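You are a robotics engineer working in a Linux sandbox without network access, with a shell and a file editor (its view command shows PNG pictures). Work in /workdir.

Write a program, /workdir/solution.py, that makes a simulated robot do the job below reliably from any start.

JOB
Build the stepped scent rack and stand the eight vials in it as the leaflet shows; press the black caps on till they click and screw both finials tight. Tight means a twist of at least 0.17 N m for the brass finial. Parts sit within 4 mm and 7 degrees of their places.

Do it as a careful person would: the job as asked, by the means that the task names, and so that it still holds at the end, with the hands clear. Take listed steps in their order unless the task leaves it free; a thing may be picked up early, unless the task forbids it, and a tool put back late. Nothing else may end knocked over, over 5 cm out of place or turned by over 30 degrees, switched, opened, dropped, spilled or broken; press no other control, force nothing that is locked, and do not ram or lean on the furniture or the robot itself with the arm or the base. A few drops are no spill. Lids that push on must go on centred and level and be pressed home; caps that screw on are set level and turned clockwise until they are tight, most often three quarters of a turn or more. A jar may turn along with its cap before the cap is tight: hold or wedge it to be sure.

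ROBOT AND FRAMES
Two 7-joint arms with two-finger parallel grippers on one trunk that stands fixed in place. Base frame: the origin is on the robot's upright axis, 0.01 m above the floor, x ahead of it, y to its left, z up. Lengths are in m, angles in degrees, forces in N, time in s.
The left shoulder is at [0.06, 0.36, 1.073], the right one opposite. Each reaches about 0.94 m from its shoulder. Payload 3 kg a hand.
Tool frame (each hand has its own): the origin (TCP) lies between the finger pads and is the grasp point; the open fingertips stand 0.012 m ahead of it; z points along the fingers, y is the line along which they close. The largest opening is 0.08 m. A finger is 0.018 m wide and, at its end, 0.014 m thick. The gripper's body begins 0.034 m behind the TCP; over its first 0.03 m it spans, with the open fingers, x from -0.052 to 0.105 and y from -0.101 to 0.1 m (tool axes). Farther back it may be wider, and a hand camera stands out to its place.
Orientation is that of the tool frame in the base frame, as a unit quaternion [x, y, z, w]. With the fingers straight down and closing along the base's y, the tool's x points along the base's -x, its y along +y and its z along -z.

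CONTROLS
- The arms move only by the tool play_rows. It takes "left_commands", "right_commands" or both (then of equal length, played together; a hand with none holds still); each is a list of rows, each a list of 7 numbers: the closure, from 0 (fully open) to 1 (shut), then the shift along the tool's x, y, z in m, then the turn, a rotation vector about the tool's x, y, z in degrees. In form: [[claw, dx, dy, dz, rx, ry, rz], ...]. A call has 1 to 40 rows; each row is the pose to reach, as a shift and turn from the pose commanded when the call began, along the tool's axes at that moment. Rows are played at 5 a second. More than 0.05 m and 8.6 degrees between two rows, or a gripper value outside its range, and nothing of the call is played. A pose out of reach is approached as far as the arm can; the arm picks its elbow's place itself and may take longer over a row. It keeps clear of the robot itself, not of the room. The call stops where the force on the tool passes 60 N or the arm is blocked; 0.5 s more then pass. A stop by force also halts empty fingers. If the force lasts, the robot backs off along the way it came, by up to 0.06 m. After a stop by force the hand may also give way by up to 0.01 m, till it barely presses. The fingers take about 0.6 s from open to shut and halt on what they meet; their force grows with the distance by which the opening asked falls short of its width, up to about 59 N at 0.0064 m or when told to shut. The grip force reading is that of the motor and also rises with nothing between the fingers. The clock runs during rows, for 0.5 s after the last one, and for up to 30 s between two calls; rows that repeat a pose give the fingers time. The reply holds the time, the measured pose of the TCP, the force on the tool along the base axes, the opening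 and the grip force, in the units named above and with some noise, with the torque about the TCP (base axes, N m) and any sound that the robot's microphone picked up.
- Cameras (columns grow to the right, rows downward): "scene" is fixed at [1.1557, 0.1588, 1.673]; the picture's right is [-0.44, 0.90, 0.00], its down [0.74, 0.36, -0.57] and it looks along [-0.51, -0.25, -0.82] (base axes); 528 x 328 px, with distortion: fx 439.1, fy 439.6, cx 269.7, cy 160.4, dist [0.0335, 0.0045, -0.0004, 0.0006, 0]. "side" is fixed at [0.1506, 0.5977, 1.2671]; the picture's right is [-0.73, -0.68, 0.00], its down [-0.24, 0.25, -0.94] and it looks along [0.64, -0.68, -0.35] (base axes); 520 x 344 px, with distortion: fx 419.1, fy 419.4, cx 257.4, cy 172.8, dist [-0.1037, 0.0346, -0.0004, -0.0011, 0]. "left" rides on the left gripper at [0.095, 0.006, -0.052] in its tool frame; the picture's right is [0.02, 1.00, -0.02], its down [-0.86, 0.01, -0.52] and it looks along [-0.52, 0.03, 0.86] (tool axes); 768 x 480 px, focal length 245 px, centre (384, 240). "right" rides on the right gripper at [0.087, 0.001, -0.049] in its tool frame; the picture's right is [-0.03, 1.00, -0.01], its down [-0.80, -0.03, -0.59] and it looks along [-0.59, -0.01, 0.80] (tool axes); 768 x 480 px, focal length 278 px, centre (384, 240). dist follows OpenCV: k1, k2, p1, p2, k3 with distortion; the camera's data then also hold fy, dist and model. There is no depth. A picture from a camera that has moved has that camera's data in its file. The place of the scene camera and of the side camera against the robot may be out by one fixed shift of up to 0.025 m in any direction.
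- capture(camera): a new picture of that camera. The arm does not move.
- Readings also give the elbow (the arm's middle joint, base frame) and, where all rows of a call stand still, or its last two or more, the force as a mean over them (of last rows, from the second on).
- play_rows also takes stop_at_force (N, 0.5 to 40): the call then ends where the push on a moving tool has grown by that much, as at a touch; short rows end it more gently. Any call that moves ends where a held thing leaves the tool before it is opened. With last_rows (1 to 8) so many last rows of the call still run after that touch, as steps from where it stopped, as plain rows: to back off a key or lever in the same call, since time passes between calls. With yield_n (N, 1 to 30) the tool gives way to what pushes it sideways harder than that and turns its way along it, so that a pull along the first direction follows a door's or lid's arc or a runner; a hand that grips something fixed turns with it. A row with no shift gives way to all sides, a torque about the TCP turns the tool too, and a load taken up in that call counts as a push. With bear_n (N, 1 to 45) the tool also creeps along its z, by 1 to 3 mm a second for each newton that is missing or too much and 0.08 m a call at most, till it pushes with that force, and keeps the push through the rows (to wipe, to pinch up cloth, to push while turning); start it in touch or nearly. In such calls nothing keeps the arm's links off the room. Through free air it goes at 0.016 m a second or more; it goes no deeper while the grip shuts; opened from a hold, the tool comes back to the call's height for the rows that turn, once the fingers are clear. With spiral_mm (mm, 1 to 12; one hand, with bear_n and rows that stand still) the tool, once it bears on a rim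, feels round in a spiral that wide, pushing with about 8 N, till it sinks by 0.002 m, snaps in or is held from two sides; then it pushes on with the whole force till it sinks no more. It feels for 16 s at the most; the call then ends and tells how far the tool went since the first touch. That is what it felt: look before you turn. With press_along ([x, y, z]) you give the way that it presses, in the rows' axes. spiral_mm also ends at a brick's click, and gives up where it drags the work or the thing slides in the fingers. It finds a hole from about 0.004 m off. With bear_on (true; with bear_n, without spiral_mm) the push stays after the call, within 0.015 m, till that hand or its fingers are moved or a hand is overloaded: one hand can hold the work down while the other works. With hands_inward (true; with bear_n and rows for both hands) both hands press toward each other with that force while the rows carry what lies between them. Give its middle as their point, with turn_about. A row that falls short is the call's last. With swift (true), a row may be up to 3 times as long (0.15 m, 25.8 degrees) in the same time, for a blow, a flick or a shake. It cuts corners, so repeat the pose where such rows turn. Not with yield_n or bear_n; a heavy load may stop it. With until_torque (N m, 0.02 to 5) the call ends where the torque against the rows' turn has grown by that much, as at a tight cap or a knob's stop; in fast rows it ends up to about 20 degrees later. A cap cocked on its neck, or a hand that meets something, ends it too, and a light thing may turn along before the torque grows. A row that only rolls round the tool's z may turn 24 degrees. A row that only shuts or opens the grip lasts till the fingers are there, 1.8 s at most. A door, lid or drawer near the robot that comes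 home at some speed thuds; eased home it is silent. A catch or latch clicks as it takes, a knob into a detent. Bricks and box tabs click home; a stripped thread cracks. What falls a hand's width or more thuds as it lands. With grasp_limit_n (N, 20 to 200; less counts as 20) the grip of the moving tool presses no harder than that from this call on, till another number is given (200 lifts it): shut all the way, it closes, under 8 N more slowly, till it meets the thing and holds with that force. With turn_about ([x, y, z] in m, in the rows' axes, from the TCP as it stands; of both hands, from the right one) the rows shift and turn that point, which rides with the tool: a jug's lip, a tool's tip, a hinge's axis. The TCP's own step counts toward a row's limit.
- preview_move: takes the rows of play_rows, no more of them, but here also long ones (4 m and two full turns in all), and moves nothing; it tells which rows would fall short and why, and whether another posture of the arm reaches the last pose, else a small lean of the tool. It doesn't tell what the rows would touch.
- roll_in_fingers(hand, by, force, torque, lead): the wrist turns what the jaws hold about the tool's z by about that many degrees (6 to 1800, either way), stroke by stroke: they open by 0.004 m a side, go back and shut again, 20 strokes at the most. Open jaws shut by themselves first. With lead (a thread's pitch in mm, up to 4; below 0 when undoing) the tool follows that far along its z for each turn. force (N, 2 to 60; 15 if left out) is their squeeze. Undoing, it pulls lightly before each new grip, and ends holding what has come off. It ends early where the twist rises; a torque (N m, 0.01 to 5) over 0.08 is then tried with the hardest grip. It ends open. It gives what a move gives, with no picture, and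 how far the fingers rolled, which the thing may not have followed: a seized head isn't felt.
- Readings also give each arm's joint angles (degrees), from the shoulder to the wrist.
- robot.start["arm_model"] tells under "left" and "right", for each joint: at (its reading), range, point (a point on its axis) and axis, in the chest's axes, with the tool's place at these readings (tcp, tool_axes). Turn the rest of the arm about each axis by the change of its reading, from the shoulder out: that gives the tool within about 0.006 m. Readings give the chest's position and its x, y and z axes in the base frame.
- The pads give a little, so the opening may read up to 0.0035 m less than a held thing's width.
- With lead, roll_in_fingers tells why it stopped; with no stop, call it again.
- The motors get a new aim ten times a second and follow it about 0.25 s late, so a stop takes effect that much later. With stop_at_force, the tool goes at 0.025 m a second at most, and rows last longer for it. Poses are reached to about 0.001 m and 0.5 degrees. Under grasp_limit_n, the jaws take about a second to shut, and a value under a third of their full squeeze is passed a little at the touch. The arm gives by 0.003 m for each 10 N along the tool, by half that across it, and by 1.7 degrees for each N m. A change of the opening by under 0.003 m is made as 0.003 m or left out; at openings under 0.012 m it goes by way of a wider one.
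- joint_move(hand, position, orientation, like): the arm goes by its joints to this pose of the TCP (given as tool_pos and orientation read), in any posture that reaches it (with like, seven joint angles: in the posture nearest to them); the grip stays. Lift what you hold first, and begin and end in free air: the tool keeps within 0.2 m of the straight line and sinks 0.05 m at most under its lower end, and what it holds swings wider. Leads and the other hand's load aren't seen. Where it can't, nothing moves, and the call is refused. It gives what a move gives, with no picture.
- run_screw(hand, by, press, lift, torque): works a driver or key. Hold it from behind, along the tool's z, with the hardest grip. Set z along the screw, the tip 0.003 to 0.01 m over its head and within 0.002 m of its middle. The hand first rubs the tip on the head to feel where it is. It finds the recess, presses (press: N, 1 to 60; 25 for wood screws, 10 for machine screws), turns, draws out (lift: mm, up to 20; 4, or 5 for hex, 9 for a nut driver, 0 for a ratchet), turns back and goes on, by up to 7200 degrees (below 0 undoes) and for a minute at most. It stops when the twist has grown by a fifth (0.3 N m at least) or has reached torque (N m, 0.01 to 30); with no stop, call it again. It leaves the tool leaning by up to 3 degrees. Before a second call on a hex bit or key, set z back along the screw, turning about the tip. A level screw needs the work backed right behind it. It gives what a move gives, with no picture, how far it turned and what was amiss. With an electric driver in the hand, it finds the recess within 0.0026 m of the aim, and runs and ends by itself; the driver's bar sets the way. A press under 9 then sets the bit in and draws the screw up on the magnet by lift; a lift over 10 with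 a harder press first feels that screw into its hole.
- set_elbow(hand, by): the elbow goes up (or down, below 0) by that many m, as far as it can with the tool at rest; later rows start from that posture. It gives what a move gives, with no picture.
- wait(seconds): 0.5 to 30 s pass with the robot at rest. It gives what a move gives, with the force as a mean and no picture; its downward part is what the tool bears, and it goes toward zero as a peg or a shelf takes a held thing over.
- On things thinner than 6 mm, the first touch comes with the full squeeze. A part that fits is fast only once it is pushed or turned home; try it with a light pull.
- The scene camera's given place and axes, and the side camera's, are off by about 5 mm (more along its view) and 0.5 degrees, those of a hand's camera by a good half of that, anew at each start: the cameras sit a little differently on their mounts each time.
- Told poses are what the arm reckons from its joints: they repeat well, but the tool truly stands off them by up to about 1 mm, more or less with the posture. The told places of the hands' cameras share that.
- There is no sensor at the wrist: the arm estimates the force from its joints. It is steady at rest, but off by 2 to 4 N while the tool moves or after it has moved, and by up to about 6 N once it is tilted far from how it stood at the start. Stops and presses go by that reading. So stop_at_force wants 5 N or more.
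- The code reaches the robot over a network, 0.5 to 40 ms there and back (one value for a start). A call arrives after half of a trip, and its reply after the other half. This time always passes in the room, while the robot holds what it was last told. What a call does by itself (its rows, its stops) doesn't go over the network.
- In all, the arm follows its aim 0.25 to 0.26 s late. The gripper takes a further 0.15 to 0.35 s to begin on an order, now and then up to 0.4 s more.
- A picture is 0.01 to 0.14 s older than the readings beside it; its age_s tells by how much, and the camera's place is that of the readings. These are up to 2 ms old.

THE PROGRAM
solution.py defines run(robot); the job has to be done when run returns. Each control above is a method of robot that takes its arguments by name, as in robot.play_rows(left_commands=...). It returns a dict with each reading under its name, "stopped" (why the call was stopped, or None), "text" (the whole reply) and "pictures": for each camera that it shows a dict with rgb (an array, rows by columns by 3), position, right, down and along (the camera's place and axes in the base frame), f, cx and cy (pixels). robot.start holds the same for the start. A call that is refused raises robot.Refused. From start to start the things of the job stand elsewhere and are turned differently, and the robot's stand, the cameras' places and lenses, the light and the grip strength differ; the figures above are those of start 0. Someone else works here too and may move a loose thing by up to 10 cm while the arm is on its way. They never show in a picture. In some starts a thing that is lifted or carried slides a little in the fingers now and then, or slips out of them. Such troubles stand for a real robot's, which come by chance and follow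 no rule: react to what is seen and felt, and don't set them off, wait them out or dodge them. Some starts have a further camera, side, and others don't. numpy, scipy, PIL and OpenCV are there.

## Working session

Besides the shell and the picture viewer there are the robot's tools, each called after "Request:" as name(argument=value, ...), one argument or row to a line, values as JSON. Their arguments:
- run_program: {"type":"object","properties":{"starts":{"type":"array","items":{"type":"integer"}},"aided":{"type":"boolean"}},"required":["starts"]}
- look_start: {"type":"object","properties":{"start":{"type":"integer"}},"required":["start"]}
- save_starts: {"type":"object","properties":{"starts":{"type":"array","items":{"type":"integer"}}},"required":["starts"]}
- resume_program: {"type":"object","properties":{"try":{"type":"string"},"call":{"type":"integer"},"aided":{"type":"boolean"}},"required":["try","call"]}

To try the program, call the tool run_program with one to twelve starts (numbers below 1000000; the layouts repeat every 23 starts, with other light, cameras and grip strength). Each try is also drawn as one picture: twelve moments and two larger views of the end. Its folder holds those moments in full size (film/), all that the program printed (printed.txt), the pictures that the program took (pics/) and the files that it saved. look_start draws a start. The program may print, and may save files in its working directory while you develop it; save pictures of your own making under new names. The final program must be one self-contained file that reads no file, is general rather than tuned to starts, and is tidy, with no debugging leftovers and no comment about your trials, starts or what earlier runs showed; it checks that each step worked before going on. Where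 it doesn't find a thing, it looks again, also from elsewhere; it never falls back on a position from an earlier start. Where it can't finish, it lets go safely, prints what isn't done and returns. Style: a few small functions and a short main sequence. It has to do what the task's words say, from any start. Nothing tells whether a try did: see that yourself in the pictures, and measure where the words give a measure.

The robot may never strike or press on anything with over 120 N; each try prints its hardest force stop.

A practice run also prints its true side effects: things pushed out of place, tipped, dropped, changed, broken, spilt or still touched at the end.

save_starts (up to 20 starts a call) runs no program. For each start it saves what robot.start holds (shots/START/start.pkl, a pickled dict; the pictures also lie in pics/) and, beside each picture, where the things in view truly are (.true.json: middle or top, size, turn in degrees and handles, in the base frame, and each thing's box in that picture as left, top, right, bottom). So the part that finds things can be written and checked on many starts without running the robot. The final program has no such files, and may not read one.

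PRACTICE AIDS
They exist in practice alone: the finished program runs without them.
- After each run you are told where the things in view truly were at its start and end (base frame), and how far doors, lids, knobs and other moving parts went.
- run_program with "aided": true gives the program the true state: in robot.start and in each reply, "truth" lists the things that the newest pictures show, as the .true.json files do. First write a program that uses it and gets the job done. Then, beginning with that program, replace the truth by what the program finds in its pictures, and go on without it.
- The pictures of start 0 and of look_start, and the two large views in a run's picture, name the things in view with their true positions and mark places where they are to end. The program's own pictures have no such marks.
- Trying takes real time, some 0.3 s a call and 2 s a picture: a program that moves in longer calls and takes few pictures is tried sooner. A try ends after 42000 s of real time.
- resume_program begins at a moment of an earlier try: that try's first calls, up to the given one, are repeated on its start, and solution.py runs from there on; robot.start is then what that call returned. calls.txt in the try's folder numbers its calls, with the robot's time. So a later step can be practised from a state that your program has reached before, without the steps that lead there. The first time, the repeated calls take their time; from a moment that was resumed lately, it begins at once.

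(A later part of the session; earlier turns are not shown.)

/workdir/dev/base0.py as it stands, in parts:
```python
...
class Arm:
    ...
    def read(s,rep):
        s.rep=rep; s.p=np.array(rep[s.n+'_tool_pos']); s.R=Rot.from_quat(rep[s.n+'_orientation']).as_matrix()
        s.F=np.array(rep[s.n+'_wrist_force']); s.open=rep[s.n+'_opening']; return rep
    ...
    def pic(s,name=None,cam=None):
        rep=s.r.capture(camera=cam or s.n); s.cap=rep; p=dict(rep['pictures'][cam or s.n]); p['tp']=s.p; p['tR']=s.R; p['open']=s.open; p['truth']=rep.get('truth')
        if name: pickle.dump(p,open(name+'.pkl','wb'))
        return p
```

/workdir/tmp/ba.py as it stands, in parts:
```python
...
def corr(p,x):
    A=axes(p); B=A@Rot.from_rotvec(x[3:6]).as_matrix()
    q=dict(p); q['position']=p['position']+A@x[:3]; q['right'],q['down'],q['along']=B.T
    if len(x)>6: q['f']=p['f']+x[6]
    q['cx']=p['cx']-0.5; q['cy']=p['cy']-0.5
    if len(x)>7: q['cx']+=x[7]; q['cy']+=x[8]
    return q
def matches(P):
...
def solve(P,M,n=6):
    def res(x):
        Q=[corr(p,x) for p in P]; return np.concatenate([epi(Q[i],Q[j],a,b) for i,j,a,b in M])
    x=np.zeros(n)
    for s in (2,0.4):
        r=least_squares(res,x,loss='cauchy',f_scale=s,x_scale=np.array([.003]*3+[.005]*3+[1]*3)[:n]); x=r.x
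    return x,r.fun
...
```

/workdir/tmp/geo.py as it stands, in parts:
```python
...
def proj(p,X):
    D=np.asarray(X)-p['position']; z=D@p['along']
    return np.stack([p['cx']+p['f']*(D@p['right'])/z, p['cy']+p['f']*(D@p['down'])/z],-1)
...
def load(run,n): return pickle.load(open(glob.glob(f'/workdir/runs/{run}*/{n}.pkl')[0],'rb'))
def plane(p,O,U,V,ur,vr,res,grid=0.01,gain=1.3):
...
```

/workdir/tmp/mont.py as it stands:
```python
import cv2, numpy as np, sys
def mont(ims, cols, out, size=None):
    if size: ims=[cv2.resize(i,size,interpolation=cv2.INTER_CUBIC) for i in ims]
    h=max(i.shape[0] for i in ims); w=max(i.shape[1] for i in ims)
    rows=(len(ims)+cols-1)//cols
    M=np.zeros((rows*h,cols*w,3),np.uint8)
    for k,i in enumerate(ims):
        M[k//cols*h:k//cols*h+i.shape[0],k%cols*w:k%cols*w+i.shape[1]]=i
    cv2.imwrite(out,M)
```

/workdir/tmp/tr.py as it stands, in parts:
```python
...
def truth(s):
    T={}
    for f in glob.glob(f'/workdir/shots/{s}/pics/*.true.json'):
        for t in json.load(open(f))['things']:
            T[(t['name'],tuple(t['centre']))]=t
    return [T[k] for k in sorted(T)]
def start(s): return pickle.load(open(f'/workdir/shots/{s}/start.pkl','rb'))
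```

View /workdir/tmp/m1.png

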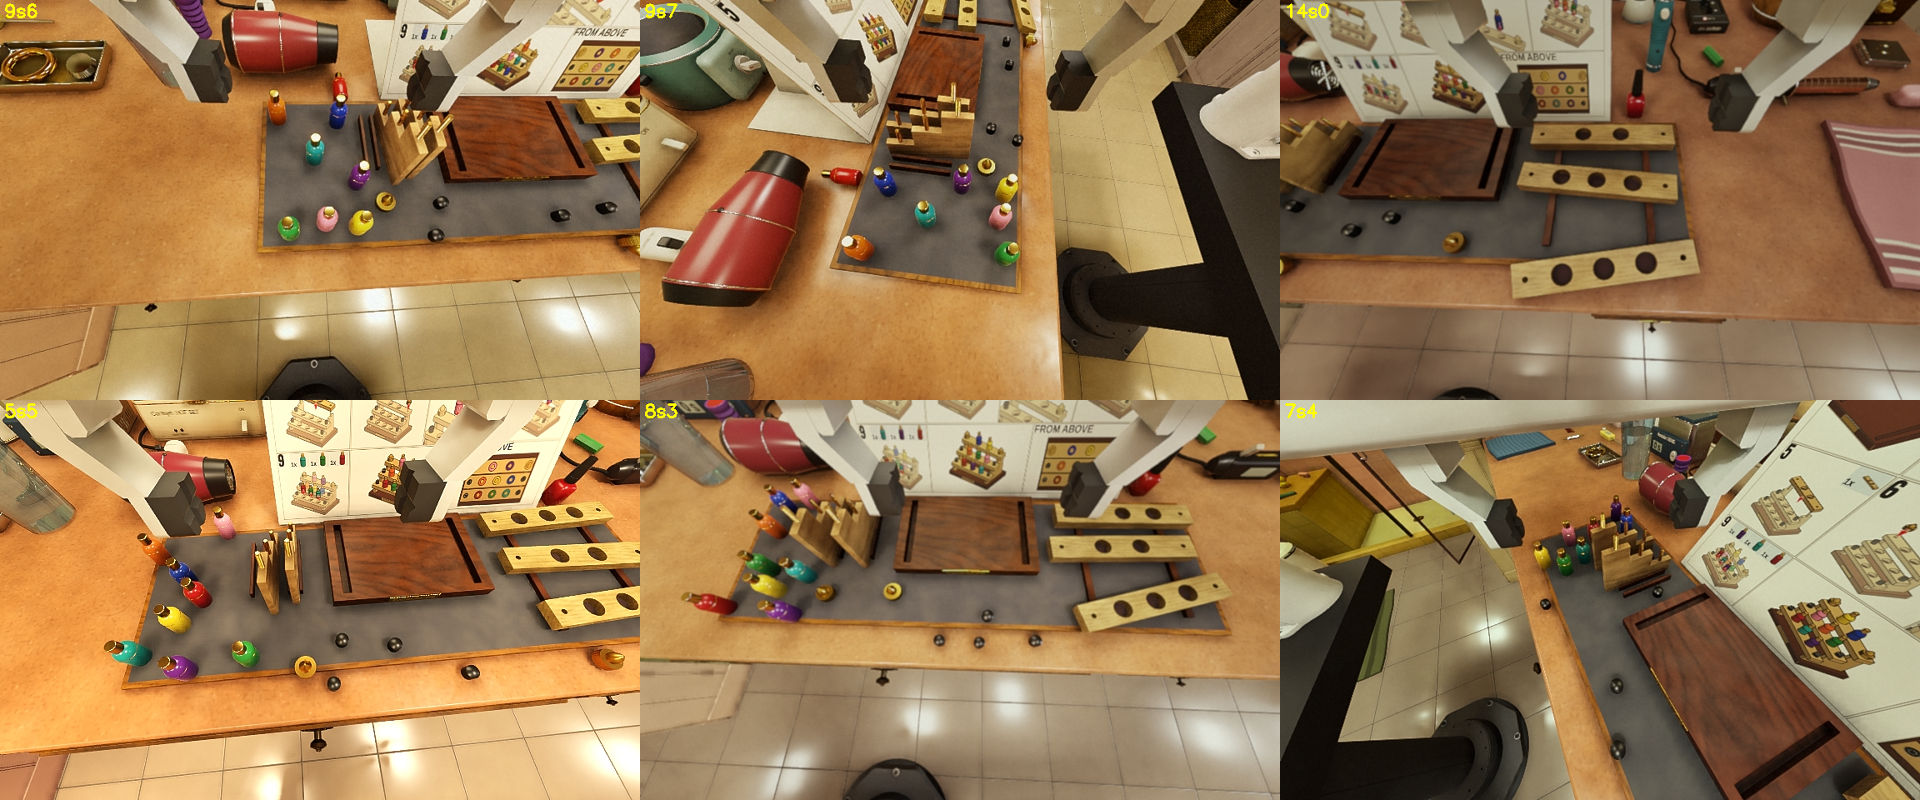

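```bash
cd /workdir
cd tmp; cat > fing.py <<'E'
from ba import *; from mont import *
np.set_printoptions(precision=4,suppress=True)
ims=[]; out={}
for s in [1,3,4,5,7,8,9,11,14,16,19,21]:
    P=[pickle.load(open(f'/workdir/runs/006_start{s}/{n}.pkl','rb')) for n in 'o0 o1 o2 s0 s1 s2 s3 s4'.split()]
    M=matches(P); x,f=solve(P,M); print(s,x,len(f),np.median(abs(f))); out[s]=x
    if s in (1,3,5):
        q=corr(P[0],x); q['rgb']=np.median([p['rgb'] for p in P],0).astype(np.uint8); R=q['tR']
        ims.append(plane(q,q['tp']+0.009*R[:,0],-R[:,1],-R[:,2],(-.075,.075),(-.02,.04),0.0002,gain=1.2))
pickle.dump(out,open('sift6.pkl','wb'))
mont(ims[:2],2,'m1.png')
E
time python3 fing.py
```

```text
1 [ 0.0001 -0.0013 -0.005   0.0018 -0.0062  0.0014] 2236 0.19950065599680067
3 [-0.0025  0.0015 -0.0042 -0.003  -0.0016 -0.0053] 2060 0.231376117456838
4 [-0.0034 -0.0036  0.001   0.0001  0.0042 -0.0035] 2404 0.1959813963616236
5 [-0.0031  0.0002  0.0001  0.0028 -0.0005  0.0002] 2300 0.20258087596393953
7 [ 0.0013 -0.0022  0.0013 -0.0048  0.0019  0.0047] 2546 0.18970657852797657
8 [ 0.0002 -0.0024 -0.0062  0.005  -0.0058 -0.0027] 2754 0.3342246668668398
9 [-0.001   0.0007 -0.0037  0.0039  0.002   0.0008] 2942 0.1964843642174483
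11 [-0.0004 -0.0006 -0.0031 -0.     -0.0041  0.    ] 2140 0.25393641062882183
14 [-0.0015 -0.0004  0.0001  0.004   0.0023  0.0012] 3153 0.15793793040172752
16 [ 0.0013 -0.0012  0.0002 -0.0008  0.0023 -0.0008] 2543 0.24215023694189028
19 [-0.0004  0.0005 -0.0031 -0.0029 -0.0014  0.0077] 1501 0.24811100824097207
21 [-0.002  -0.0004  0.0043  0.0021 -0.0014  0.0037] 2675 0.24201371717346362
real	0m27.016s
user	0m47.025s
sys	0m1.075s
```

View /workdir/tmp/m1.png

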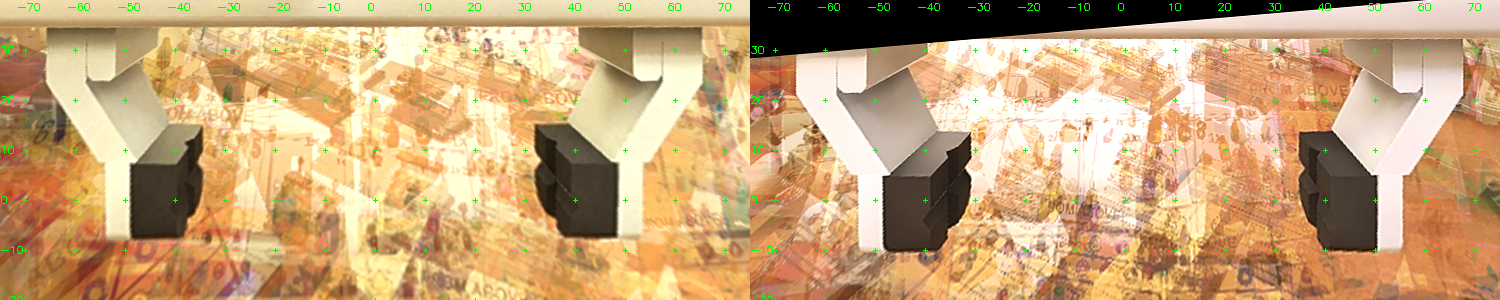

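```bash
cd /workdir/tmp; cat > fing2.py <<'E'
from ba import *; from mont import *; from tr import *; import os
np.set_printoptions(precision=3,suppress=True)
res=0.0002; views=[]
for s in sorted(map(int,os.listdir('../shots'))):
    st=start(s)
    for h in ('left','right'):
        q=corr(st['pictures'][h],np.zeros(6)); R=Rot.from_quat(st[h+'_orientation']).as_matrix()
        views.append(plane(q,np.array(st[h+'_tool_pos'])+0.009*R[:,0],-R[:,1],-R[:,2],(-.075,.075),(-.025,.04),res,grid=0,gain=1.))
G=[np.log(v.mean(2)+15).astype(np.float32) for v in views]
u=np.arange(G[0].shape[1])*res-.075; v=.04-np.arange(G[0].shape[0])*res
U,V=np.meshgrid(abs(u),v)
T=1-((U>.035)&(U<.049)&(V>-.009)&(V<.006)).astype(np.float32)
mask=((U>.036)&(U<.052)&(V>-.011)&(V<.008)).astype(np.float32)
ref=T
for it in range(3):
    out=[];par=[]
    for g,vw in zip(G,views):
        best=(-9,)
        for sc in np.arange(0.9,1.1,0.004):
            A=cv2.getRotationMatrix2D((375,200),0,sc); w=cv2.warpAffine(g,A,g.shape[::-1],borderMode=1)
            r=cv2.matchTemplate(w,ref[130:265,70:680],cv2.TM_CCOEFF_NORMED,mask=mask[130:265,70:680])[70:]; _,m,_,l=cv2.minMaxLoc(np.nan_to_num(r,posinf=0))
            if m>best[0]: A[:,2]-=(l[0]-70,l[1]-60); best=(m,sc,(l[0]-70)*.2,(l[1]-60)*.2,A)
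        par.append(best[:4]); out.append(cv2.warpAffine(vw,best[4],g.shape[::-1],borderMode=1))
    par=np.array(par); mean=np.median(out,0); ref=np.log(mean.mean(2)+15).astype(np.float32)
    print(par.mean(0),par.std(0),par[:,0].min())
o=cv2.resize(np.clip(mean*1.3,0,255).astype(np.uint8),None,fx=2,fy=2,interpolation=cv2.INTER_CUBIC)
for a in range(-70,71,5):
    for b in range(-20,40,5): cv2.drawMarker(o,(750+a*10,400-b*10),(0,255,0) if a%10==0 and b%10==0 else (255,100,0),0,5 if b else 9)
cv2.imwrite('m1.png',o)
E
time python3 fing2.py
```

```text
[ 0.785  1.004 -0.04   0.016] [0.026 0.03  1.622 2.251] 0.7189545631408691
[ 0.922  1.003 -0.044 -0.028] [0.025 0.03  1.618 2.223] 0.8695403337478638
[ 0.923  1.003 -0.044 -0.064] [0.025 0.03  1.618 2.216] 0.8685465455055237
real	3m21.355s
user	3m25.883s
sys	0m2.991s
```

View /workdir/tmp/m1.png

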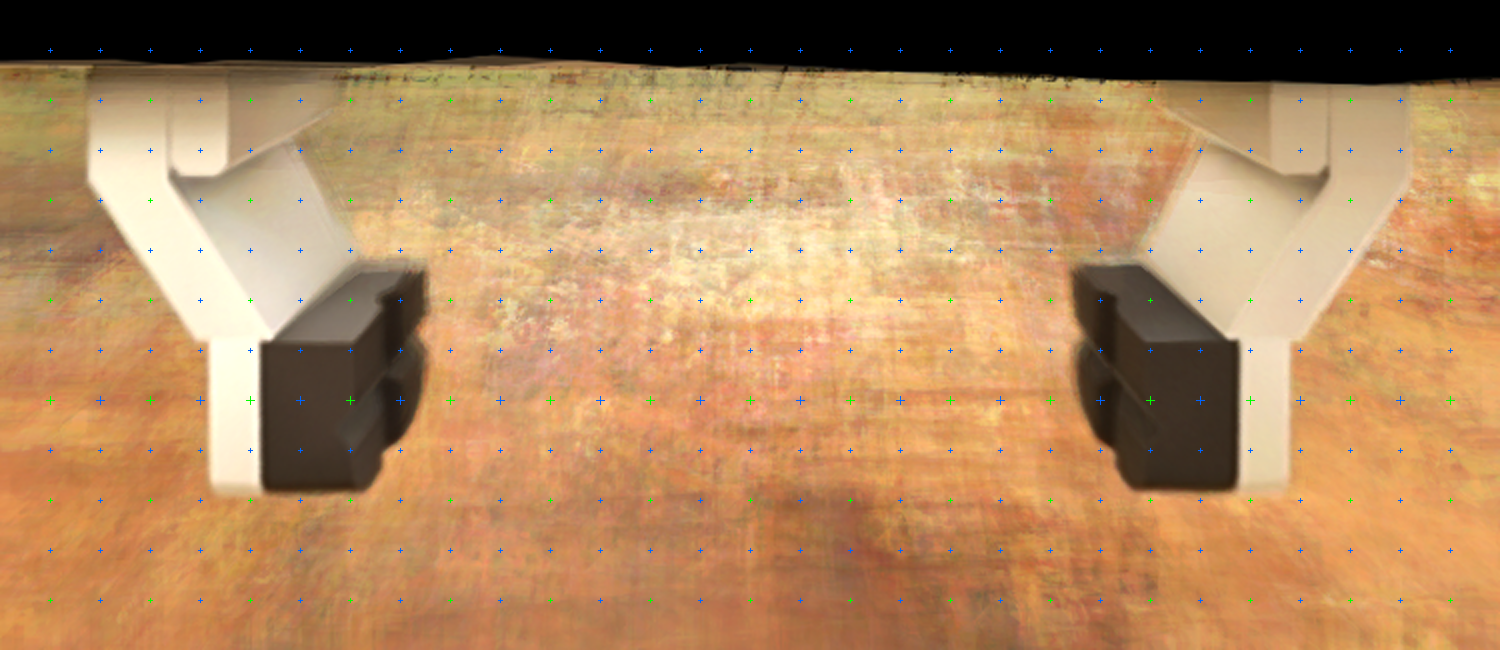

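```bash
cd /workdir/dev; cat > a_geometry.py <<'E'
"""Builds the stepped scent rack and stands the vials in it as the leaflet shows.

The hand cameras find each part by colour and place it by fitting its outline.
Grasps are chosen for reach and clearance, and each step is checked before the next.
"""
import itertools
import math

import cv2
import numpy as np
from scipy.optimize import least_squares, linear_sum_assignment
from scipy.spatial.transform import Rotation

MM = 0.001
X, Y, Z = np.eye(3)


class Trouble(Exception):
    """A step did not work."""


# ---------------------------------------------------------------- poses (4 x 4)

def rigid(axes=np.eye(3), place=(0, 0, 0)):
    result = np.eye(4)
    result[:3, :3], result[:3, 3] = axes, place
    return result


def pose_at(place=(0, 0, 0), yaw=0.0, pitch=0.0, roll=0.0):
    (a, b, c), (d, e, f) = (trig(np.radians([yaw, pitch, roll])) for trig in (np.cos, np.sin))
    return rigid([[a * b, a * e * f - d * c, a * e * c + d * f],
                  [d * b, d * e * f + a * c, d * e * c - a * f],
                  [-e, b * f, b * c]], place)


def tool_at(place, yaw=0.0, lean=0.0):
    """Fingers down, the camera facing along yaw; a positive lean points the fingers that way."""
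    return pose_at(place, yaw, 180 - lean)


def inverse(pose):
    return rigid(pose[:3, :3].T, -pose[:3, 3] @ pose[:3, :3])


def apply(pose, points):
    return np.asarray(points) @ pose[:3, :3].T + pose[:3, 3]


def shifted(pose, by):
    return rigid(pose[:3, :3], pose[:3, 3] + by)


def twist(step):
    return rigid(Rotation.from_rotvec(step[3:6]).as_matrix(), step[:3])


def turn_of(pose):
    return Rotation.from_matrix(pose[:3, :3]).as_rotvec(degrees=True)


def yaw_of(pose):
    return math.degrees(math.atan2(-pose[0, 1], pose[1, 1]))


def tilt_of(pose):
    return math.degrees(math.acos(np.clip(pose[2, 2], -1, 1)))


def length(vectors):
    return np.linalg.norm(vectors, axis=-1)


def unit(vectors):
    return vectors / (length(vectors)[..., None] + 1e-12)


def grid(*axes):
    return np.stack(np.meshgrid(*axes, indexing="ij"), -1)


E
cat > b_shapes.py <<'E'
# ---------------------------------------------------------------- shapes (given in mm)

class Shape:
    """A solid of blocks and turned pieces, with the edges that a camera sees of it."""

    def __init__(self, scale=1.0, spacing=4.0):
        self.scale, self.size, self.spacing = scale, scale * MM, spacing
        self.boxes, self.round = np.zeros((0, 2, 3)), np.zeros(0, bool)
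        self.creases = np.zeros((0, 4, 3))  # point, tangent and the normals of both faces
        self.flanks = np.zeros((0, 6))  # point on the axis, radius and the profile's slope

    def solid(self, low, high, is_round=False):
        self.boxes = np.concatenate([self.boxes, np.sort([[low, high]], 1) * self.size])
        self.round = np.append(self.round, is_round)
        return self

    def crease(self, points, tangent, first, second):
        rows = np.stack(np.broadcast_arrays(points * self.size, tangent, first, second), 1)
        self.creases = np.concatenate([self.creases, rows])
        return self

    def line(self, start, end, first=Z, second=Z):
        along = np.subtract(end, start)
        count = max(2, round(length(along) / self.spacing))
        return self.crease(start + np.outer((np.arange(count) + 0.5) / count, along), unit(along), first, second)

    def ring(self, centre, radius, first=(0, 1), second=(0, 1)):
        angles = np.linspace(0, 2 * np.pi, int(10 + 2 * radius), endpoint=False)
        out = np.outer(np.cos(angles), X) + np.outer(np.sin(angles), Y)
        return self.crease(centre + radius * out, np.cross(Z, out), *(r * out + z * Z for r, z in (first, second)))

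    def block(self, low, high):
        ends, axes = np.array([low, high], float), np.eye(3)
        for along, i, j in itertools.product(range(3), (0, 1), (0, 1)):
            a, b = (along + 1) % 3, (along + 2) % 3
            corner = ends[i, a] * axes[a] + ends[j, b] * axes[b]
            self.line(*(corner + np.outer(ends[:, along], axes[along])), (2 * i - 1) * axes[a], (2 * j - 1) * axes[b])
        self.solid(low, high)
        seams = (self.distances(self.creases[:, 0]) < 1e-5).sum(1) > 1
        self.creases = self.creases[~seams]
        return self

    def turned(self, profile, rims=(), x=0.0):
        """A piece turned about z from (radius, height) corners; rims names the sharp ones."""
        profile = np.array(profile, float)
        slopes = unit(np.diff(profile, axis=0))
        for start, end, slope in zip(profile, profile[1:], slopes):
            count = max(1, round(length(end - start) / 2))
            for radius, z in start + np.outer((np.arange(count) + 0.5) / count, end - start):
                self.flanks = np.vstack([self.flanks, [*np.array([x, 0, z, radius]) * self.size, *slope]])
            radius = (start[0] + end[0]) / 2
            if end[1] > start[1]:
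                self.solid((x - radius, -radius, start[1]), (x + radius, radius, end[1]), True)
        normals = [(0, -1), *((dz, -dr) for dr, dz in slopes), (0, 1)]
        for i in rims:
            self.ring((x, 0, profile[i, 1]), profile[i, 0], normals[i], normals[i + 1])
        return self

    def distances(self, points):
        """Signed distance from each point to each solid."""
        half = (self.boxes[:, 1] - self.boxes[:, 0]) / 2
        offset = abs(points[:, None] - self.boxes.mean(1))
        offset[:, self.round, 0] = length(offset[:, self.round, :2])
        offset[:, self.round, 1] = 0
        return length(np.maximum(offset - half, 0)) + np.minimum((offset - half).max(2), 0)

    def skin(self, step=5 * MM):
        """Points spread over the surface."""
        points = []
        for (low, high), is_round in zip(self.boxes, self.round):
            cube = grid(*(np.linspace(-1, 1, 2 + int(span / step)) for span in high - low)).reshape(-1, 3)
            cube = cube[abs(cube).max(1) == 1]
            if is_round:
                cube[:, :2] = unit(cube[:, :2]) * abs(cube[:, :2]).max(1, keepdims=True)
            points.append((low + high + cube * (high - low)) / 2)
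        return np.concatenate(points)

    def hides(self, points, eye, margin):
        """Which points have a solid, grown by the margin, between them and the eye."""
        half = (self.boxes[:, 1] - self.boxes[:, 0]) / 2
        half[self.round, :2] *= 0.9 if margin > 0 else 0.7
        rate = 1 / (eye - points + 1e-12)[:, None]
        middle, spread = (self.boxes.mean(1) - points[:, None]) * rate, np.maximum(half + margin, 0) * abs(rate)
        return (np.maximum((middle - spread).max(2), 0) < np.minimum((middle + spread).min(2), 0.7)).any(1)

    def outline(self, eye):
        """Points and tangents of the edges seen from the eye."""
        facing = np.einsum("nkj,nj->nk", self.creases[:, 2:], eye - self.creases[:, 0]).max(1) > 0
        points, tangents = [self.creases[facing, 0]], [self.creases[facing, 1]]
        view, (radius, dr, dz) = eye - self.flanks[:, :3], self.flanks[:, 3:].T
        cosine = (radius * dz + view[:, 2] * dr) / (length(view[:, :2]) * dz + 1e-12)
        seen = abs(cosine) < 0.9
        for sign in (-1, 1):
            angle = np.arctan2(view[:, 1], view[:, 0]) + sign * np.arccos(np.clip(cosine, -1, 1))
            out = np.outer(np.cos(angle), X) + np.outer(np.sin(angle), Y)
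            points.append((self.flanks[:, :3] + radius[:, None] * out)[seen])
            tangents.append((dr[:, None] * out + np.outer(dz, Z))[seen])
        points, tangents = np.concatenate(points), np.concatenate(tangents)
        clear = ~self.hides(points, eye, -0.3 * MM)
        return points[clear], tangents[clear]


SPAN = 90.0  # from the middle of the rack to a side
BASE_TOP, SLOT_FLOOR = 18.0, 6.0
STEPS = ((-40.0, 26.5), (0.0, 54.7), (40.0, 83.0))  # place of the pin and height of the step, front to back
PIN = 24.0
RAIL_TOP, WELL_FLOOR = 14.0, 4.0
WELLS = {"three well rail": (-48.0, 0.0, 48.0), "two well rail": (-27.0, 27.0)}


def base_shape(scale):
    shape = Shape(scale).block((-71, -109, 0), (71, 109, BASE_TOP))
    for y in (-SPAN, SPAN):
        corners = [(60.8 * i, y + 5.8 * j, BASE_TOP) for i, j in ((-1, -1), (1, -1), (1, 1), (-1, 1), (-1, -1))]
        for start, end in zip(corners, corners[1:]):
            shape.line(start, end)
    return shape


def side_shape(scale):
    shape = Shape(scale)
    for x, top in STEPS:
        shape.block((x - 20, -5, 0), (x + 20, 5, top))
    for x, top in STEPS:
        shape.turned([(2.6, top), (2.6, top + PIN)], x=x)
    return shape


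def rail_shape(scale, wells):
    shape = Shape(scale).block((-18.5, -105, 0), (18.5, 105, RAIL_TOP))
    for y, radius in [(-SPAN, 3.65), (SPAN, 3.65), *((y, 12.75) for y in wells)]:
        shape.ring((0, y, RAIL_TOP), radius)
    return shape


def shape_of(kind, scale):
    if kind in WELLS:
        return rail_shape(scale, WELLS[kind])
    if kind == "cap":
        return Shape(scale).turned([(8, 0), (8, 12), (5, 14.2), (2, 15)], (0, 1))
    if kind == "finial":
        return Shape(scale).turned([(12, 0), (12, 12), (5, 12), (6.5, 17), (5, 21), (1, 28)], (0, 1))
    if kind == "vial":
        return Shape(scale).turned([(12, 0), (12, 31.5), (11, 34.5), (8.5, 37.5), (6, 39), (6, 52)], (0, 5))
    return base_shape(scale) if kind == "base" else side_shape(scale)


def hand_shape(opening):
    """The gripper in its tool frame; its edges are those of the fingers that its camera sees."""
    shape, gap = Shape(spacing=1.0), opening / MM / 2
    for s in (-1, 1):
        for x, inner, outer, near, far in ((6, 0, 14, 9, 12), (9, 0, 14.3, -6, 9.5), (10.5, 4, 19, -12, -6),
                                           (10.5, 4, 23, -18, -12), (10.5, 0, 26.5, -34, -18)):
            shape.solid((-x, s * (gap + inner), near), (x, s * (gap + outer), far))
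        for (y0, z0), (y1, z1) in (((8.8, -5), (8.8, 8)), ((8, 9), (0, 9)), ((14, -5), (14, 8)),
                                   ((16, -7), (25.4, -21))):
            shape.line((9, s * (gap + y0), z0), (9, s * (gap + y1), z1), X, X)
    shape.solid((-22, -102, -60), (22, 102, -34)).solid((-32, -104, -126), (32, 104, -60))
    shape.solid((-53, -20, -100), (-30, 20, -54)).solid((-48, -48, -250), (48, 48, -100), True)
    return shape.solid((72, -22, -90), (116, 22, -46)).solid((30, -12, -105), (72, 12, -68))


E
cat > c_vision.py <<'E'
# ---------------------------------------------------------------- pictures

class Eye:
    """What is known of a hand's camera: its mount, the error of the mount, and how it shows the grey mat."""

    def __init__(self, mount):
        self.mount, self.error, self.grey = mount, np.eye(4), np.log([110.0, 103.0, 100.0])


def told_pose(shot):
    left, _, right = np.linalg.svd(np.stack([shot["right"], shot["down"], shot["along"]], 1))
    return rigid(left @ right, shot["position"])


class Picture:
    def __init__(self, shot, eye, opening):
        self.rgb, self.eye, self.hand = np.asarray(shot["rgb"], np.uint8), eye, hand_shape(opening)
        self.smooth = cv2.GaussianBlur(self.rgb.astype(np.float32), (0, 0), 0.6)
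        self.focal, self.centre = shot["f"], np.array([shot["cx"], shot["cy"]]) - 0.5
        self.told = told_pose(shot)
        self.tool = self.told @ inverse(eye.mount)

    @property
    def pose(self):
        return self.told @ self.eye.error

    def project(self, points):
        seen = apply(inverse(self.pose), points)
        return self.centre + self.focal * seen[..., :2] / np.maximum(seen[..., 2:], 1e-4)

    def rays(self, pixels):
        return unit(np.insert((pixels - self.centre) / self.focal, 2, 1, -1)) @ self.pose[:3, :3].T

    def sample(self, pixels):
        pixels = np.clip(pixels, -9, 9999).astype(np.float32)
        return cv2.remap(self.smooth, pixels, None, cv2.INTER_LINEAR, borderMode=cv2.BORDER_REPLICATE)

    def tint(self, points):
        """Brightness, red over green and green over blue, as logarithms against the mat."""
        light = np.log(self.sample(self.project(points)) + 12) - self.eye.grey
        return light @ np.array([[0.4, 1, 0], [0.4, -1, 1], [0.2, 0, -1]])

    def frames(self, points):
        return (abs(self.project(points) - self.centre) < self.centre - 3).all(-1)

    def shows(self, points, others=()):
        """Which points are in the frame and hidden neither by the hand nor by the other parts."""
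        clear, eye = self.frames(points), self.pose[:3, 3]
        for shape, pose in [(self.hand, self.tool), *((part.shape, part.pose) for part in others)]:
            back = inverse(pose)
            local, local_eye = apply(back, points), apply(back, eye)
            low, high = shape.boxes[:, 0].min(0), shape.boxes[:, 1].max(0)
            aside = length(np.cross(unit(local - local_eye), (low + high) / 2 - local_eye))
            near = clear & (aside < length(high - low) / 2 + MM)
            clear[near] = ~shape.hides(local[near], local_eye, 0.7 * MM)
        return clear

    def edges(self, pixels, normals, span):
        """Offsets and strengths (0 to 1) of the strongest edges within span pixels along each normal."""
        steps = np.arange(-span - 1, span + 1.1, 0.5)
        line = pixels[:, None] + steps[:, None] * normals[:, None]
        colour = sum(self.sample(line + k * normals[:, None, ::-1] * (1, -1)) for k in (-1.2, 0, 1.2)) / 3
        slope = length(colour[:, 2:] - colour[:, :-2])
        before, here, after = slope[:, :-2], slope[:, 1:-1], slope[:, 2:]
        contrast = here / (length(colour[:, 2:-2]) + 50) * ((here >= before) & (here > after))
        offsets = steps[2:-2] + np.clip(0.25 * (after - before) / (2 * here - before - after + 1e-6), -0.5, 0.5)
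        best = np.argsort(-contrast, 1)[:, :3 + int(span // 8)]
        contrast = np.take_along_axis(contrast, best, 1)
        return np.take_along_axis(offsets, best, 1), contrast ** 2 / (contrast ** 2 + 0.045 ** 2)


def edge_evidence(picture, points, tangents, pivot, play, widest):
    """The edges near an outline, and how far its points move in the picture for each unit of play."""
    pixels = picture.project(points)
    normals = unit(picture.project(points + 1e-4 * tangents) - pixels)[:, ::-1] * (1, -1)
    lever, axes = points - pivot[:3, 3], pivot[:3, :3].T
    moves = [*axes, *(np.cross(axis, lever) for axis in axes), lever]
    rates = np.stack([((picture.project(points + 1e-5 * m) - pixels) * normals).sum(1) / 1e-5 for m in moves], 1) * play
    span = round(min(widest, 3 + 2.2 * np.percentile(length(rates), 80)))
    return (rates, *picture.edges(pixels, normals, span))


def best_step(evidence, starts):
    """The step, in units of play, that lays the outline on the edges, and the share of it that finds an edge."""
    rates, offsets, strengths = (np.concatenate(column).astype(np.float32) for column in zip(*evidence))
    steps = np.random.default_rng(0).normal(size=(starts, 7)).astype(np.float32) * (np.arange(starts) > 0)[:, None]
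    coarsest = max(1.5, 0.35 * np.median(length(rates))) if starts > 1 else 1.3
    for blur in np.geomspace(coarsest, 0.8, 9).tolist():
        miss = offsets - (steps @ rates.T)[..., None]
        match = strengths * np.exp(-0.5 * (miss / blur) ** 2)
        share = match / (match.sum(2, keepdims=True) + 0.25) * min(1.0, 150 / len(rates)) / blur ** 2
        stiffness = (rates.T * share.sum(2)[:, None]) @ rates + np.eye(7, dtype=np.float32)
        steps = steps + np.linalg.solve(stiffness, ((share * miss).sum(2) @ rates - steps)[..., None])[..., 0]
    support = match.max(2).mean(1)
    best = np.argmax(support - 0.004 * (steps ** 2).sum(1))
    return steps[best].astype(float), float(support[best])


def play_of(shift, turn=0.0, growth=0.0):
    """How far a fit may shift (mm), turn (degrees) and grow a part."""
    return np.r_[np.ones(3) * shift * MM, np.ones(3) * np.radians(turn), growth]


def fit(part, pictures, play, others=(), pivot=None, near=None):
    """Moves the part till its outline lies on the pictures' edges; returns the share of it that does."""
    others = [other for other in others if other is not part]
    for starts, widest in ((40, 40), (1, 4)):
        centre = pose_at(part.middle, yaw_of(part.pose)) if pivot is None else pivot
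        evidence = []
        for picture in pictures:
            points, tangents = part.shape.outline(apply(inverse(part.pose), picture.pose[:3, 3]))
            points, tangents = apply(part.pose, points), tangents @ part.pose[:3, :3].T
            seen = picture.shows(points, others) & (near is None or length(points - near[0]) < near[1])
            seen = np.flatnonzero(seen)[::1 + (starts > 1) * (seen.sum() * len(pictures) // 600)]
            if len(seen) > 11:
                evidence.append(edge_evidence(picture, points[seen], tangents[seen], centre, play, widest))
        if not evidence:
            return 0.0
        step, support = best_step(evidence, starts)
        part.pose = centre @ twist(step * play) @ inverse(centre) @ part.pose
        if play[6]:
            part.shape = shape_of(part.kind, part.shape.scale * (1 + step[6] * play[6]))
    return support


def shared_features(pictures):
    """For pairs of pictures, the pixels at which both show the same spots."""
    sift, pairs = cv2.SIFT_create(1200), []
    found = [(p, *sift.detectAndCompute(cv2.cvtColor(p.rgb, cv2.COLOR_RGB2GRAY), None)) for p in pictures]
    for (first, spots, looks), (second, other_spots, other_looks) in itertools.combinations(found, 2):
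        matches = [a for a, b in cv2.BFMatcher().knnMatch(looks, other_looks, k=2) if a.distance < 0.75 * b.distance]
        here = np.reshape([spots[m.queryIdx].pt for m in matches], (-1, 2)) - 0.25
        there = np.reshape([other_spots[m.trainIdx].pt for m in matches], (-1, 2)) - 0.25
        sound = (abs(ray_miss(first, here, second, there)) < 8) & (length(here - there) > 4)
        pairs.append((first, here[sound], second, there[sound]))
    return pairs


def ray_miss(first, here, second, there):
    """By how many pixels the rays through matching pixels fail to meet."""
    baseline, a, b = second.pose[:3, 3] - first.pose[:3, 3], first.rays(here), second.rays(there)
    across = np.cross(baseline, a)
    return first.focal * (across * b).sum(1) / (np.hypot(length(across), length(np.cross(baseline, b))) + 1e-9)


def calibrate(eye, pictures):
    """Finds the camera's true mount: its place from the fingers it sees, its aim from the room."""
    pairs, play = shared_features(pictures), play_of(3.0)
    for starts in (40, 1, 1):
        evidence = [edge_evidence(p, apply(p.tool, p.hand.creases[:, 0]), p.hand.creases[:, 1] @ p.tool[:3, :3].T,
                                  p.tool, play, max(4, starts)) for p in pictures]
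        placed = inverse(twist(best_step(evidence, starts)[0] * play)) @ eye.mount @ eye.error

        def misses(turn):
            eye.error = inverse(eye.mount) @ twist(np.r_[0, 0, 0, turn]) @ placed
            return np.concatenate([turn * 100, *(ray_miss(*pair) for pair in pairs)])
        misses(least_squares(misses, np.zeros(3), loss="cauchy", f_scale=0.6, x_scale=0.005).x)


class Part:
    def __init__(self, kind, colour, pose, scale):
        self.kind, self.colour, self.pose, self.shape = kind, colour, pose, shape_of(kind, scale)
        self.name = f"{colour} {kind}"

    @property
    def middle(self):
        return apply(self.pose, Z * self.shape.boxes[:, 1, 2].max() / 2)

    def at(self, x=0.0, y=0.0, z=0.0):
        """The pose of a spot of the part, given in the mm of its shape."""
        return self.pose @ pose_at(np.array([x, y, z]) * self.shape.size)


E
cat > devlib.py <<'E'
import glob,pickle,sys,json,os,time
sys.path.insert(0,'/workdir/tmp')
from mont import mont
for f in sorted(glob.glob('/workdir/dev/[a-z]_*.py')): exec(compile(open(f).read(),f,'exec'))
np.set_printoptions(precision=4,suppress=True,linewidth=170)
STARTS=[1,3,4,5,7,8,9,11,14,16,19,21]
def eye_for(s,h):
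    st=pickle.load(open(f'/workdir/shots/{s}/start.pkl','rb'))
    T=rigid(Rotation.from_quat(st[h+'_orientation']).as_matrix(),st[h+'_tool_pos'])
    return Eye(inverse(T)@told_pose(st['pictures'][h]))
def pics(d,names,eye):
    out=[]
    for n in names:
        p=pickle.load(open(f'/workdir/runs/{d}/{n}.pkl','rb')); out.append(Picture(p,eye,p['open']))
    return out
def survey_set(s,redo=False):
    R=pics(f'006_start{s}','o0 o1 o2 s0 s1 s2 s3 s4'.split(),eye_for(s,'right')); L=pics(f'006_start{s}','s5 s6 s7'.split(),eye_for(s,'left'))
    f=f'/workdir/tmp/err{s}.pkl'
    if redo or not os.path.exists(f):
        calibrate(R[0].eye,R); calibrate(L[0].eye,L); pickle.dump((R[0].eye.error,L[0].eye.error),open(f,'wb'))
    R[0].eye.error,L[0].eye.error=pickle.load(open(f,'rb'))
    return R,L,pickle.load(open(f'/workdir/runs/006_start{s}/truth.pkl','rb'))
def draw(pic,parts,zoom=1,around=None,size=(640,400),hand=False):
    c=pic.centre if around is None else pic.project(np.array(around))
    A=np.array([[-zoom,0,size[0]/2+zoom*c[0]],[0,-zoom,size[1]/2+zoom*c[1]]],float)
    im=cv2.warpAffine(pic.rgb[...,::-1].copy(),A,size,flags=cv2.INTER_CUBIC)
    P=[apply(pic.tool,pic.hand.creases[:,0])] if hand else []
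    for part in parts:
        p=apply(part.pose,part.shape.outline(apply(inverse(part.pose),pic.pose[:3,3]))[0]); P.append(p[pic.shows(p,[o for o in parts if o is not part])])
    for p in P:
        for u in pic.project(p)@A[:,:2].T+A[:,2]:
            if abs(u).max()<5000: cv2.circle(im,tuple(int(round(k*8)) for k in u),6 if zoom>1.5 else 3,(0,255,0),-1,cv2.LINE_AA,3)
    return im
E
cat > t1.py <<'E'
from devlib import *
S=pickle.load(open('../tmp/sift6.pkl','rb')); ims=[];D=[]
for s in STARTS:
    t=time.time(); R,L,T=survey_set(s,True); e=R[0].eye
    d=(e.mount@e.error)@inverse(e.mount@twist(S[s])); D.append(np.r_[d[:3,3]*1000,turn_of(d)])
    m=np.concatenate([ray_miss(*p) for p in shared_features([R[6],L[0]])+shared_features([R[1],L[1]])])
    print(s,D[-1].round(2),'LR miss %.2f'%np.median(abs(m)),'%.1fs'%(time.time()-t))
    if s in(8,9): ims.append(draw(R[5],[],2,R[5].tool[:3,3],(800,260),True))
print(np.mean(D,0),np.std(D,0)); mont(ims,2,'../tmp/m1.png')
E
python3 t1.py
```

```text
1 [ 0.56  0.    1.21 -0.03 -0.1  -0.01] LR miss 2.22 2.1s
3 [-0.54  0.59 -0.07  0.08  0.06  0.01] LR miss 0.82 2.1s
4 [ 0.14  0.46 -0.12  0.06 -0.01  0.02] LR miss 0.47 2.4s
5 [-0.02 -0.16  1.08 -0.02 -0.03 -0.01] LR miss 0.61 2.6s
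7 [-0.43 -0.88 -0.15 -0.07  0.03 -0.04] LR miss 0.38 2.3s
8 [ 0.62  0.32  0.71  0.   -0.1   0.03] LR miss 2.31 2.5s
9 [-0.56  0.24 -0.93  0.04  0.09  0.01] LR miss 0.43 2.6s
11 [-0.72  0.69  1.13  0.12  0.03 -0.01] LR miss 0.44 2.2s
14 [-0.55 -0.39  0.08 -0.02  0.05 -0.06] LR miss 0.53 2.1s
16 [-0.45  0.89  0.31  0.12  0.01 -0.01] LR miss 1.08 2.2s
19 [ 0.    0.49  0.95  0.07 -0.02  0.01] LR miss 0.78 1.7s
21 [ 0.04 -0.4  -0.25 -0.04  0.   -0.02] LR miss 0.55 1.9s
[-0.1589  0.1547  0.3273  0.0261  0.0014 -0.0077] [0.4311 0.5052 0.6515 0.0626 0.0563 0.0223]
```

View /workdir/tmp/m1.png

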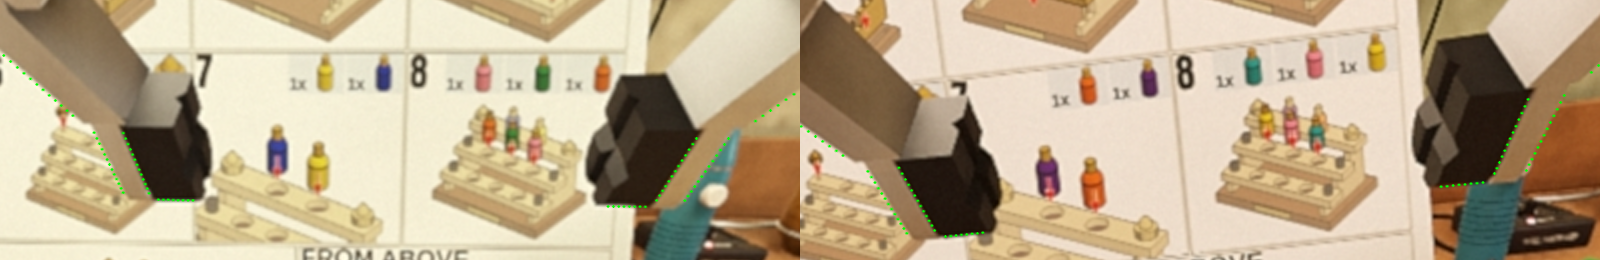

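```bash
cd /workdir/dev; cat > t2.py <<'E'
from devlib import *
import devlib
x,P0,Q=pickle.load(open('../tmp/cal5.pkl','rb'))
eye=eye_for(0,'right'); eye.mount=eye.mount@twist(x)
P=[Picture(dict(q,cx=384,cy=240),eye,0.08) for q in Q]
def tune(part,make,v0,pics,play,others,names):
    v=np.array(v0,float)
    for it in range(4):
        part.shape=make(v); sup=fit(part,pics,play,others)
        A=[];b=[]
        for p in pics:
            e=apply(inverse(part.pose),p.pose[:3,3]); sh=make(v)
            pts,tan=sh.outline(e); W=apply(part.pose,pts); ok=p.shows(W,[o for o in others if o is not part])
            if ok.sum()<5: continue
            pts,tan,W=pts[ok],tan[ok],W[ok]
            r,off,st=edge_evidence(p,W,tan@part.pose[:3,:3].T,pose_at(part.middle,yaw_of(part.pose)),play,3)
            px=p.project(W); n=unit(p.project(W+1e-4*tan@part.pose[:3,:3].T)-px)[:,::-1]*(1,-1); J=[]
            for k in range(len(v)):
                v2=v.copy(); v2[k]+=1e-3; q=make(v2).outline(e)[0]; j=length(pts[:,None]-q).argmin(1)
                d=((p.project(apply(part.pose,q[j]))-px)*n).sum(1)/1e-3; J.append(np.where(abs(d)<20,d,0))
            m=st*np.exp(-.5*(off/1.2)**2); j=m.argmax(1); i=np.arange(len(j)); w=np.sqrt(m[i,j])
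            A.append(np.c_[np.array(J).T,r]*w[:,None]); b.append(off[i,j]*w)
        A=np.vstack(A); b=np.concatenate(b); v+=np.linalg.solve(A.T@A+np.eye(A.shape[1]),A.T@b)[:len(v)]
    print(part.kind,part.pose[:3,3],'yaw %.2f tilt %.2f sup %.2f'%(yaw_of(part.pose),tilt_of(part.pose),sup),dict(zip(names.split(),v.round(2).tolist())))
s=0.988; z=0.8182
base=Part('base','',pose_at([.796,-.080,z],6),s); side=Part('side','',pose_at([.776,.078,z],186),s); side2=Part('side','',pose_at([.77,.129,z],186),s)
r3=Part('three well rail','',pose_at([.84,-.324,.825],4),s); r2=Part('two well rail','',pose_at([.765,-.379,.824],11,0,-3),s)
vial=Part('vial','',pose_at([.633,.104,z]),s);vial2=Part('vial','',pose_at([.628,.166,z]),s); cap=Part('cap','',pose_at([.681,.034,z]),s); fin=Part('finial','',pose_at([.672,-.047,z]),s)
O=[base,side,side2,r3,r2,vial,vial2,cap,fin]
def mb(v):
    sh=Shape(s).block((-v[0],-v[1],0),(v[0],v[1],v[2]))
    for y in(-v[3],v[3]):
        c=[(v[6]+v[4]*i,y+v[5]*j,v[2]) for i,j in((-1,-1),(1,-1),(1,1),(-1,1),(-1,-1))]
        for a,b in zip(c,c[1:]): sh.line(a,b)
    return sh
tune(base,mb,[71,109,18,90,60.8,5.8,0],P,play_of(3,np.array([0,0,1])),O,'hx hy top span sx sy off')
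def ms(v):
    sh=Shape(s)
    for x,t in zip((-1,0,1),v[2:5]): sh.block((x*v[0]-v[0]/2,-v[1],0),(x*v[0]+v[0]/2,v[1],t))
    for x,t,h in zip((-1,0,1),v[2:5],v[6:9]): sh.turned([(v[5],t),(v[5],t+h)],(1,),x=x*v[9])
    return sh
tune(side,ms,[40,5,26.5,54.7,83,2.6,24,24,24,40],P,play_of(1,np.array([0,0,1])),O,'pitch t z0 z1 z2 r h0 h1 h2 pinx')
def mr(n):
    def f(v):
        sh=Shape(s).block((-v[0],-v[1],0),(v[0],v[1],v[2]))
        for y,r in [(-v[3],v[4]),(v[3],v[4]),(-v[5],v[6]),(v[5],v[6]),(0,v[6])][:n+2]: sh.ring((0,y,v[2]),r)
        return sh
    return f
tune(r3,mr(3),[18.5,105,14,90,3.65,48,12.75],P[:10],play_of(1,np.array([0,0,1])),O,'w l t span r well wr')
tune(r2,mr(2),[18.5,105,14,90,3.65,27,12.75],P[:10],play_of(2,3),O,'w l t span r well wr')
for V in (vial,vial2): tune(V,lambda v:Shape(s).turned([(v[0],0),(v[0],31.5),(v[1],34.5),(v[2],37.5),(v[3],v[4]),(v[3],v[5])],(0,5)),[12,11,8.5,6,39,52],P,play_of(np.array([1,1,.3])),O,'r r1 r2 rn zn top')
tune(cap,lambda v:Shape(s).turned([(v[0],0),(v[0],v[1]),(5,v[2]),(2,v[3])],(0,1)),[8,12,14.2,15],P,play_of(np.array([1,1,.3])),O,'r z z5 z2')
tune(fin,lambda v:Shape(s).turned([(v[0],0),(v[0],v[1]),(v[2],v[1]),(v[3],17),(v[4],22),(1,v[5])],(0,1)),[12,12,5,6.5,5,28],P,play_of(np.array([3,3,.3])),O,'r z r0 r17 r22 top')
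mont([draw(P[18],O,3.2,vial.middle,(400,400)),draw(P[16],O,5,cap.middle,(400,400)),draw(P[16],O,5,fin.middle,(400,400)),draw(P[17],O,3,fin.middle,(400,400))],4,'../tmp/m1.png')
E
time python3 t2.py
```

```text
Traceback (most recent call last):
  File "/workdir/dev/t2.py", line 36, in <module>
    tune(base,mb,[71,109,18,90,60.8,5.8,0],P,play_of(3,np.array([0,0,1])),O,'hx hy top span sx sy off')
    ~~~~^^^^^^^^^^^^^^^^^^^^^^^^^^^^^^^^^^^^^^^^^^^^^^^^^^^^^^^^^^^^^^^^^^^^^^^^^^^^^^^^^^^^^^^^^^^^^^^
  File "/workdir/dev/t2.py", line 9, in tune
    part.shape=make(v); sup=fit(part,pics,play,others)
                            ~~~^^^^^^^^^^^^^^^^^^^^^^^
  File "/workdir/dev/c_vision.py", line 119, in fit
    step, support = best_step(evidence, starts)
                    ~~~~~~~~~^^^^^^^^^^^^^^^^^^
  File "/workdir/dev/c_vision.py", line 85, in best_step
    rates, offsets, strengths = (np.concatenate(column).astype(np.float32) for column in zip(*evidence))
    ^^^^^^^^^^^^^^^^^^^^^^^^^
  File "/workdir/dev/c_vision.py", line 85, in <genexpr>
    rates, offsets, strengths = (np.concatenate(column).astype(np.float32) for column in zip(*evidence))
                                 ~~~~~~~~~~~~~~^^^^^^^^
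ValueError: all the input array dimensions except for the concatenation axis must match exactly, but along dimension 1, the array at index 0 has size 4 and the array at index 5 has size 5

real	0m0.812s
user	0m0.823s
sys	0m0.176s
```

View /workdir/tmp/m1.png

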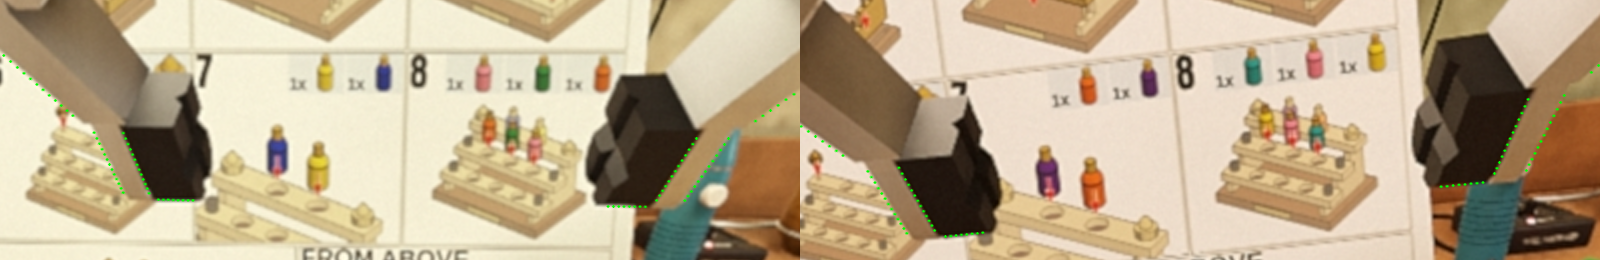

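```bash
cd /workdir/dev; sed -i 's/\[:, :3 + int(span \/\/ 8)\]/[:, :5]/' c_vision.py; time python3 t2.py 2>&1 | tail -12
```

```text
base [ 0.7956 -0.0802  0.8196] yaw 6.36 tilt 0.00 sup 0.86 {'hx': 71.55, 'hy': 109.71, 'top': 16.28, 'span': 90.0, 'sx': 60.96, 'sy': 5.88, 'off': 0.06}
side [0.7755 0.0769 0.8181] yaw -173.72 tilt 0.00 sup 0.75 {'pitch': 39.86, 't': 4.81, 'z0': 27.33, 'z1': 55.42, 'z2': 83.67, 'r': 2.66, 'h0': 23.29, 'h1': 23.18, 'h2': 23.3, 'pinx': 39.9}
three well rail [ 0.8397 -0.3248  0.8255] yaw 3.73 tilt 0.00 sup 0.94 {'w': 18.57, 'l': 105.18, 't': 13.88, 'span': 90.07, 'r': 3.45, 'well': 48.09, 'wr': 12.56}
two well rail [ 0.7646 -0.3797  0.8254] yaw 11.26 tilt 3.45 sup 0.90 {'w': 18.53, 'l': 105.09, 't': 13.74, 'span': 90.02, 'r': 3.57, 'well': 27.99, 'wr': 12.59}
vial [0.6327 0.1031 0.8195] yaw -0.00 tilt 0.00 sup 0.80 {'r': 12.02, 'r1': 10.27, 'r2': 8.03, 'rn': 5.89, 'zn': 37.86, 'top': 50.31}
vial [0.6275 0.1652 0.8193] yaw -0.00 tilt 0.00 sup 0.81 {'r': 11.85, 'r1': 10.2, 'r2': 8.41, 'rn': 5.98, 'zn': 38.09, 'top': 50.32}
cap [0.6804 0.0332 0.8185] yaw -0.00 tilt 0.00 sup 0.92 {'r': 7.95, 'z': 11.73, 'z5': 13.96, 'z2': 15.0}
finial [ 0.6791 -0.048   0.8212] yaw -0.00 tilt 0.00 sup 0.84 {'r': 12.53, 'z': 10.05, 'r0': 7.18, 'r17': 7.08, 'r22': 1.49, 'top': 24.22}
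real	0m12.567s
user	0m12.609s
sys	0m0.164s
```

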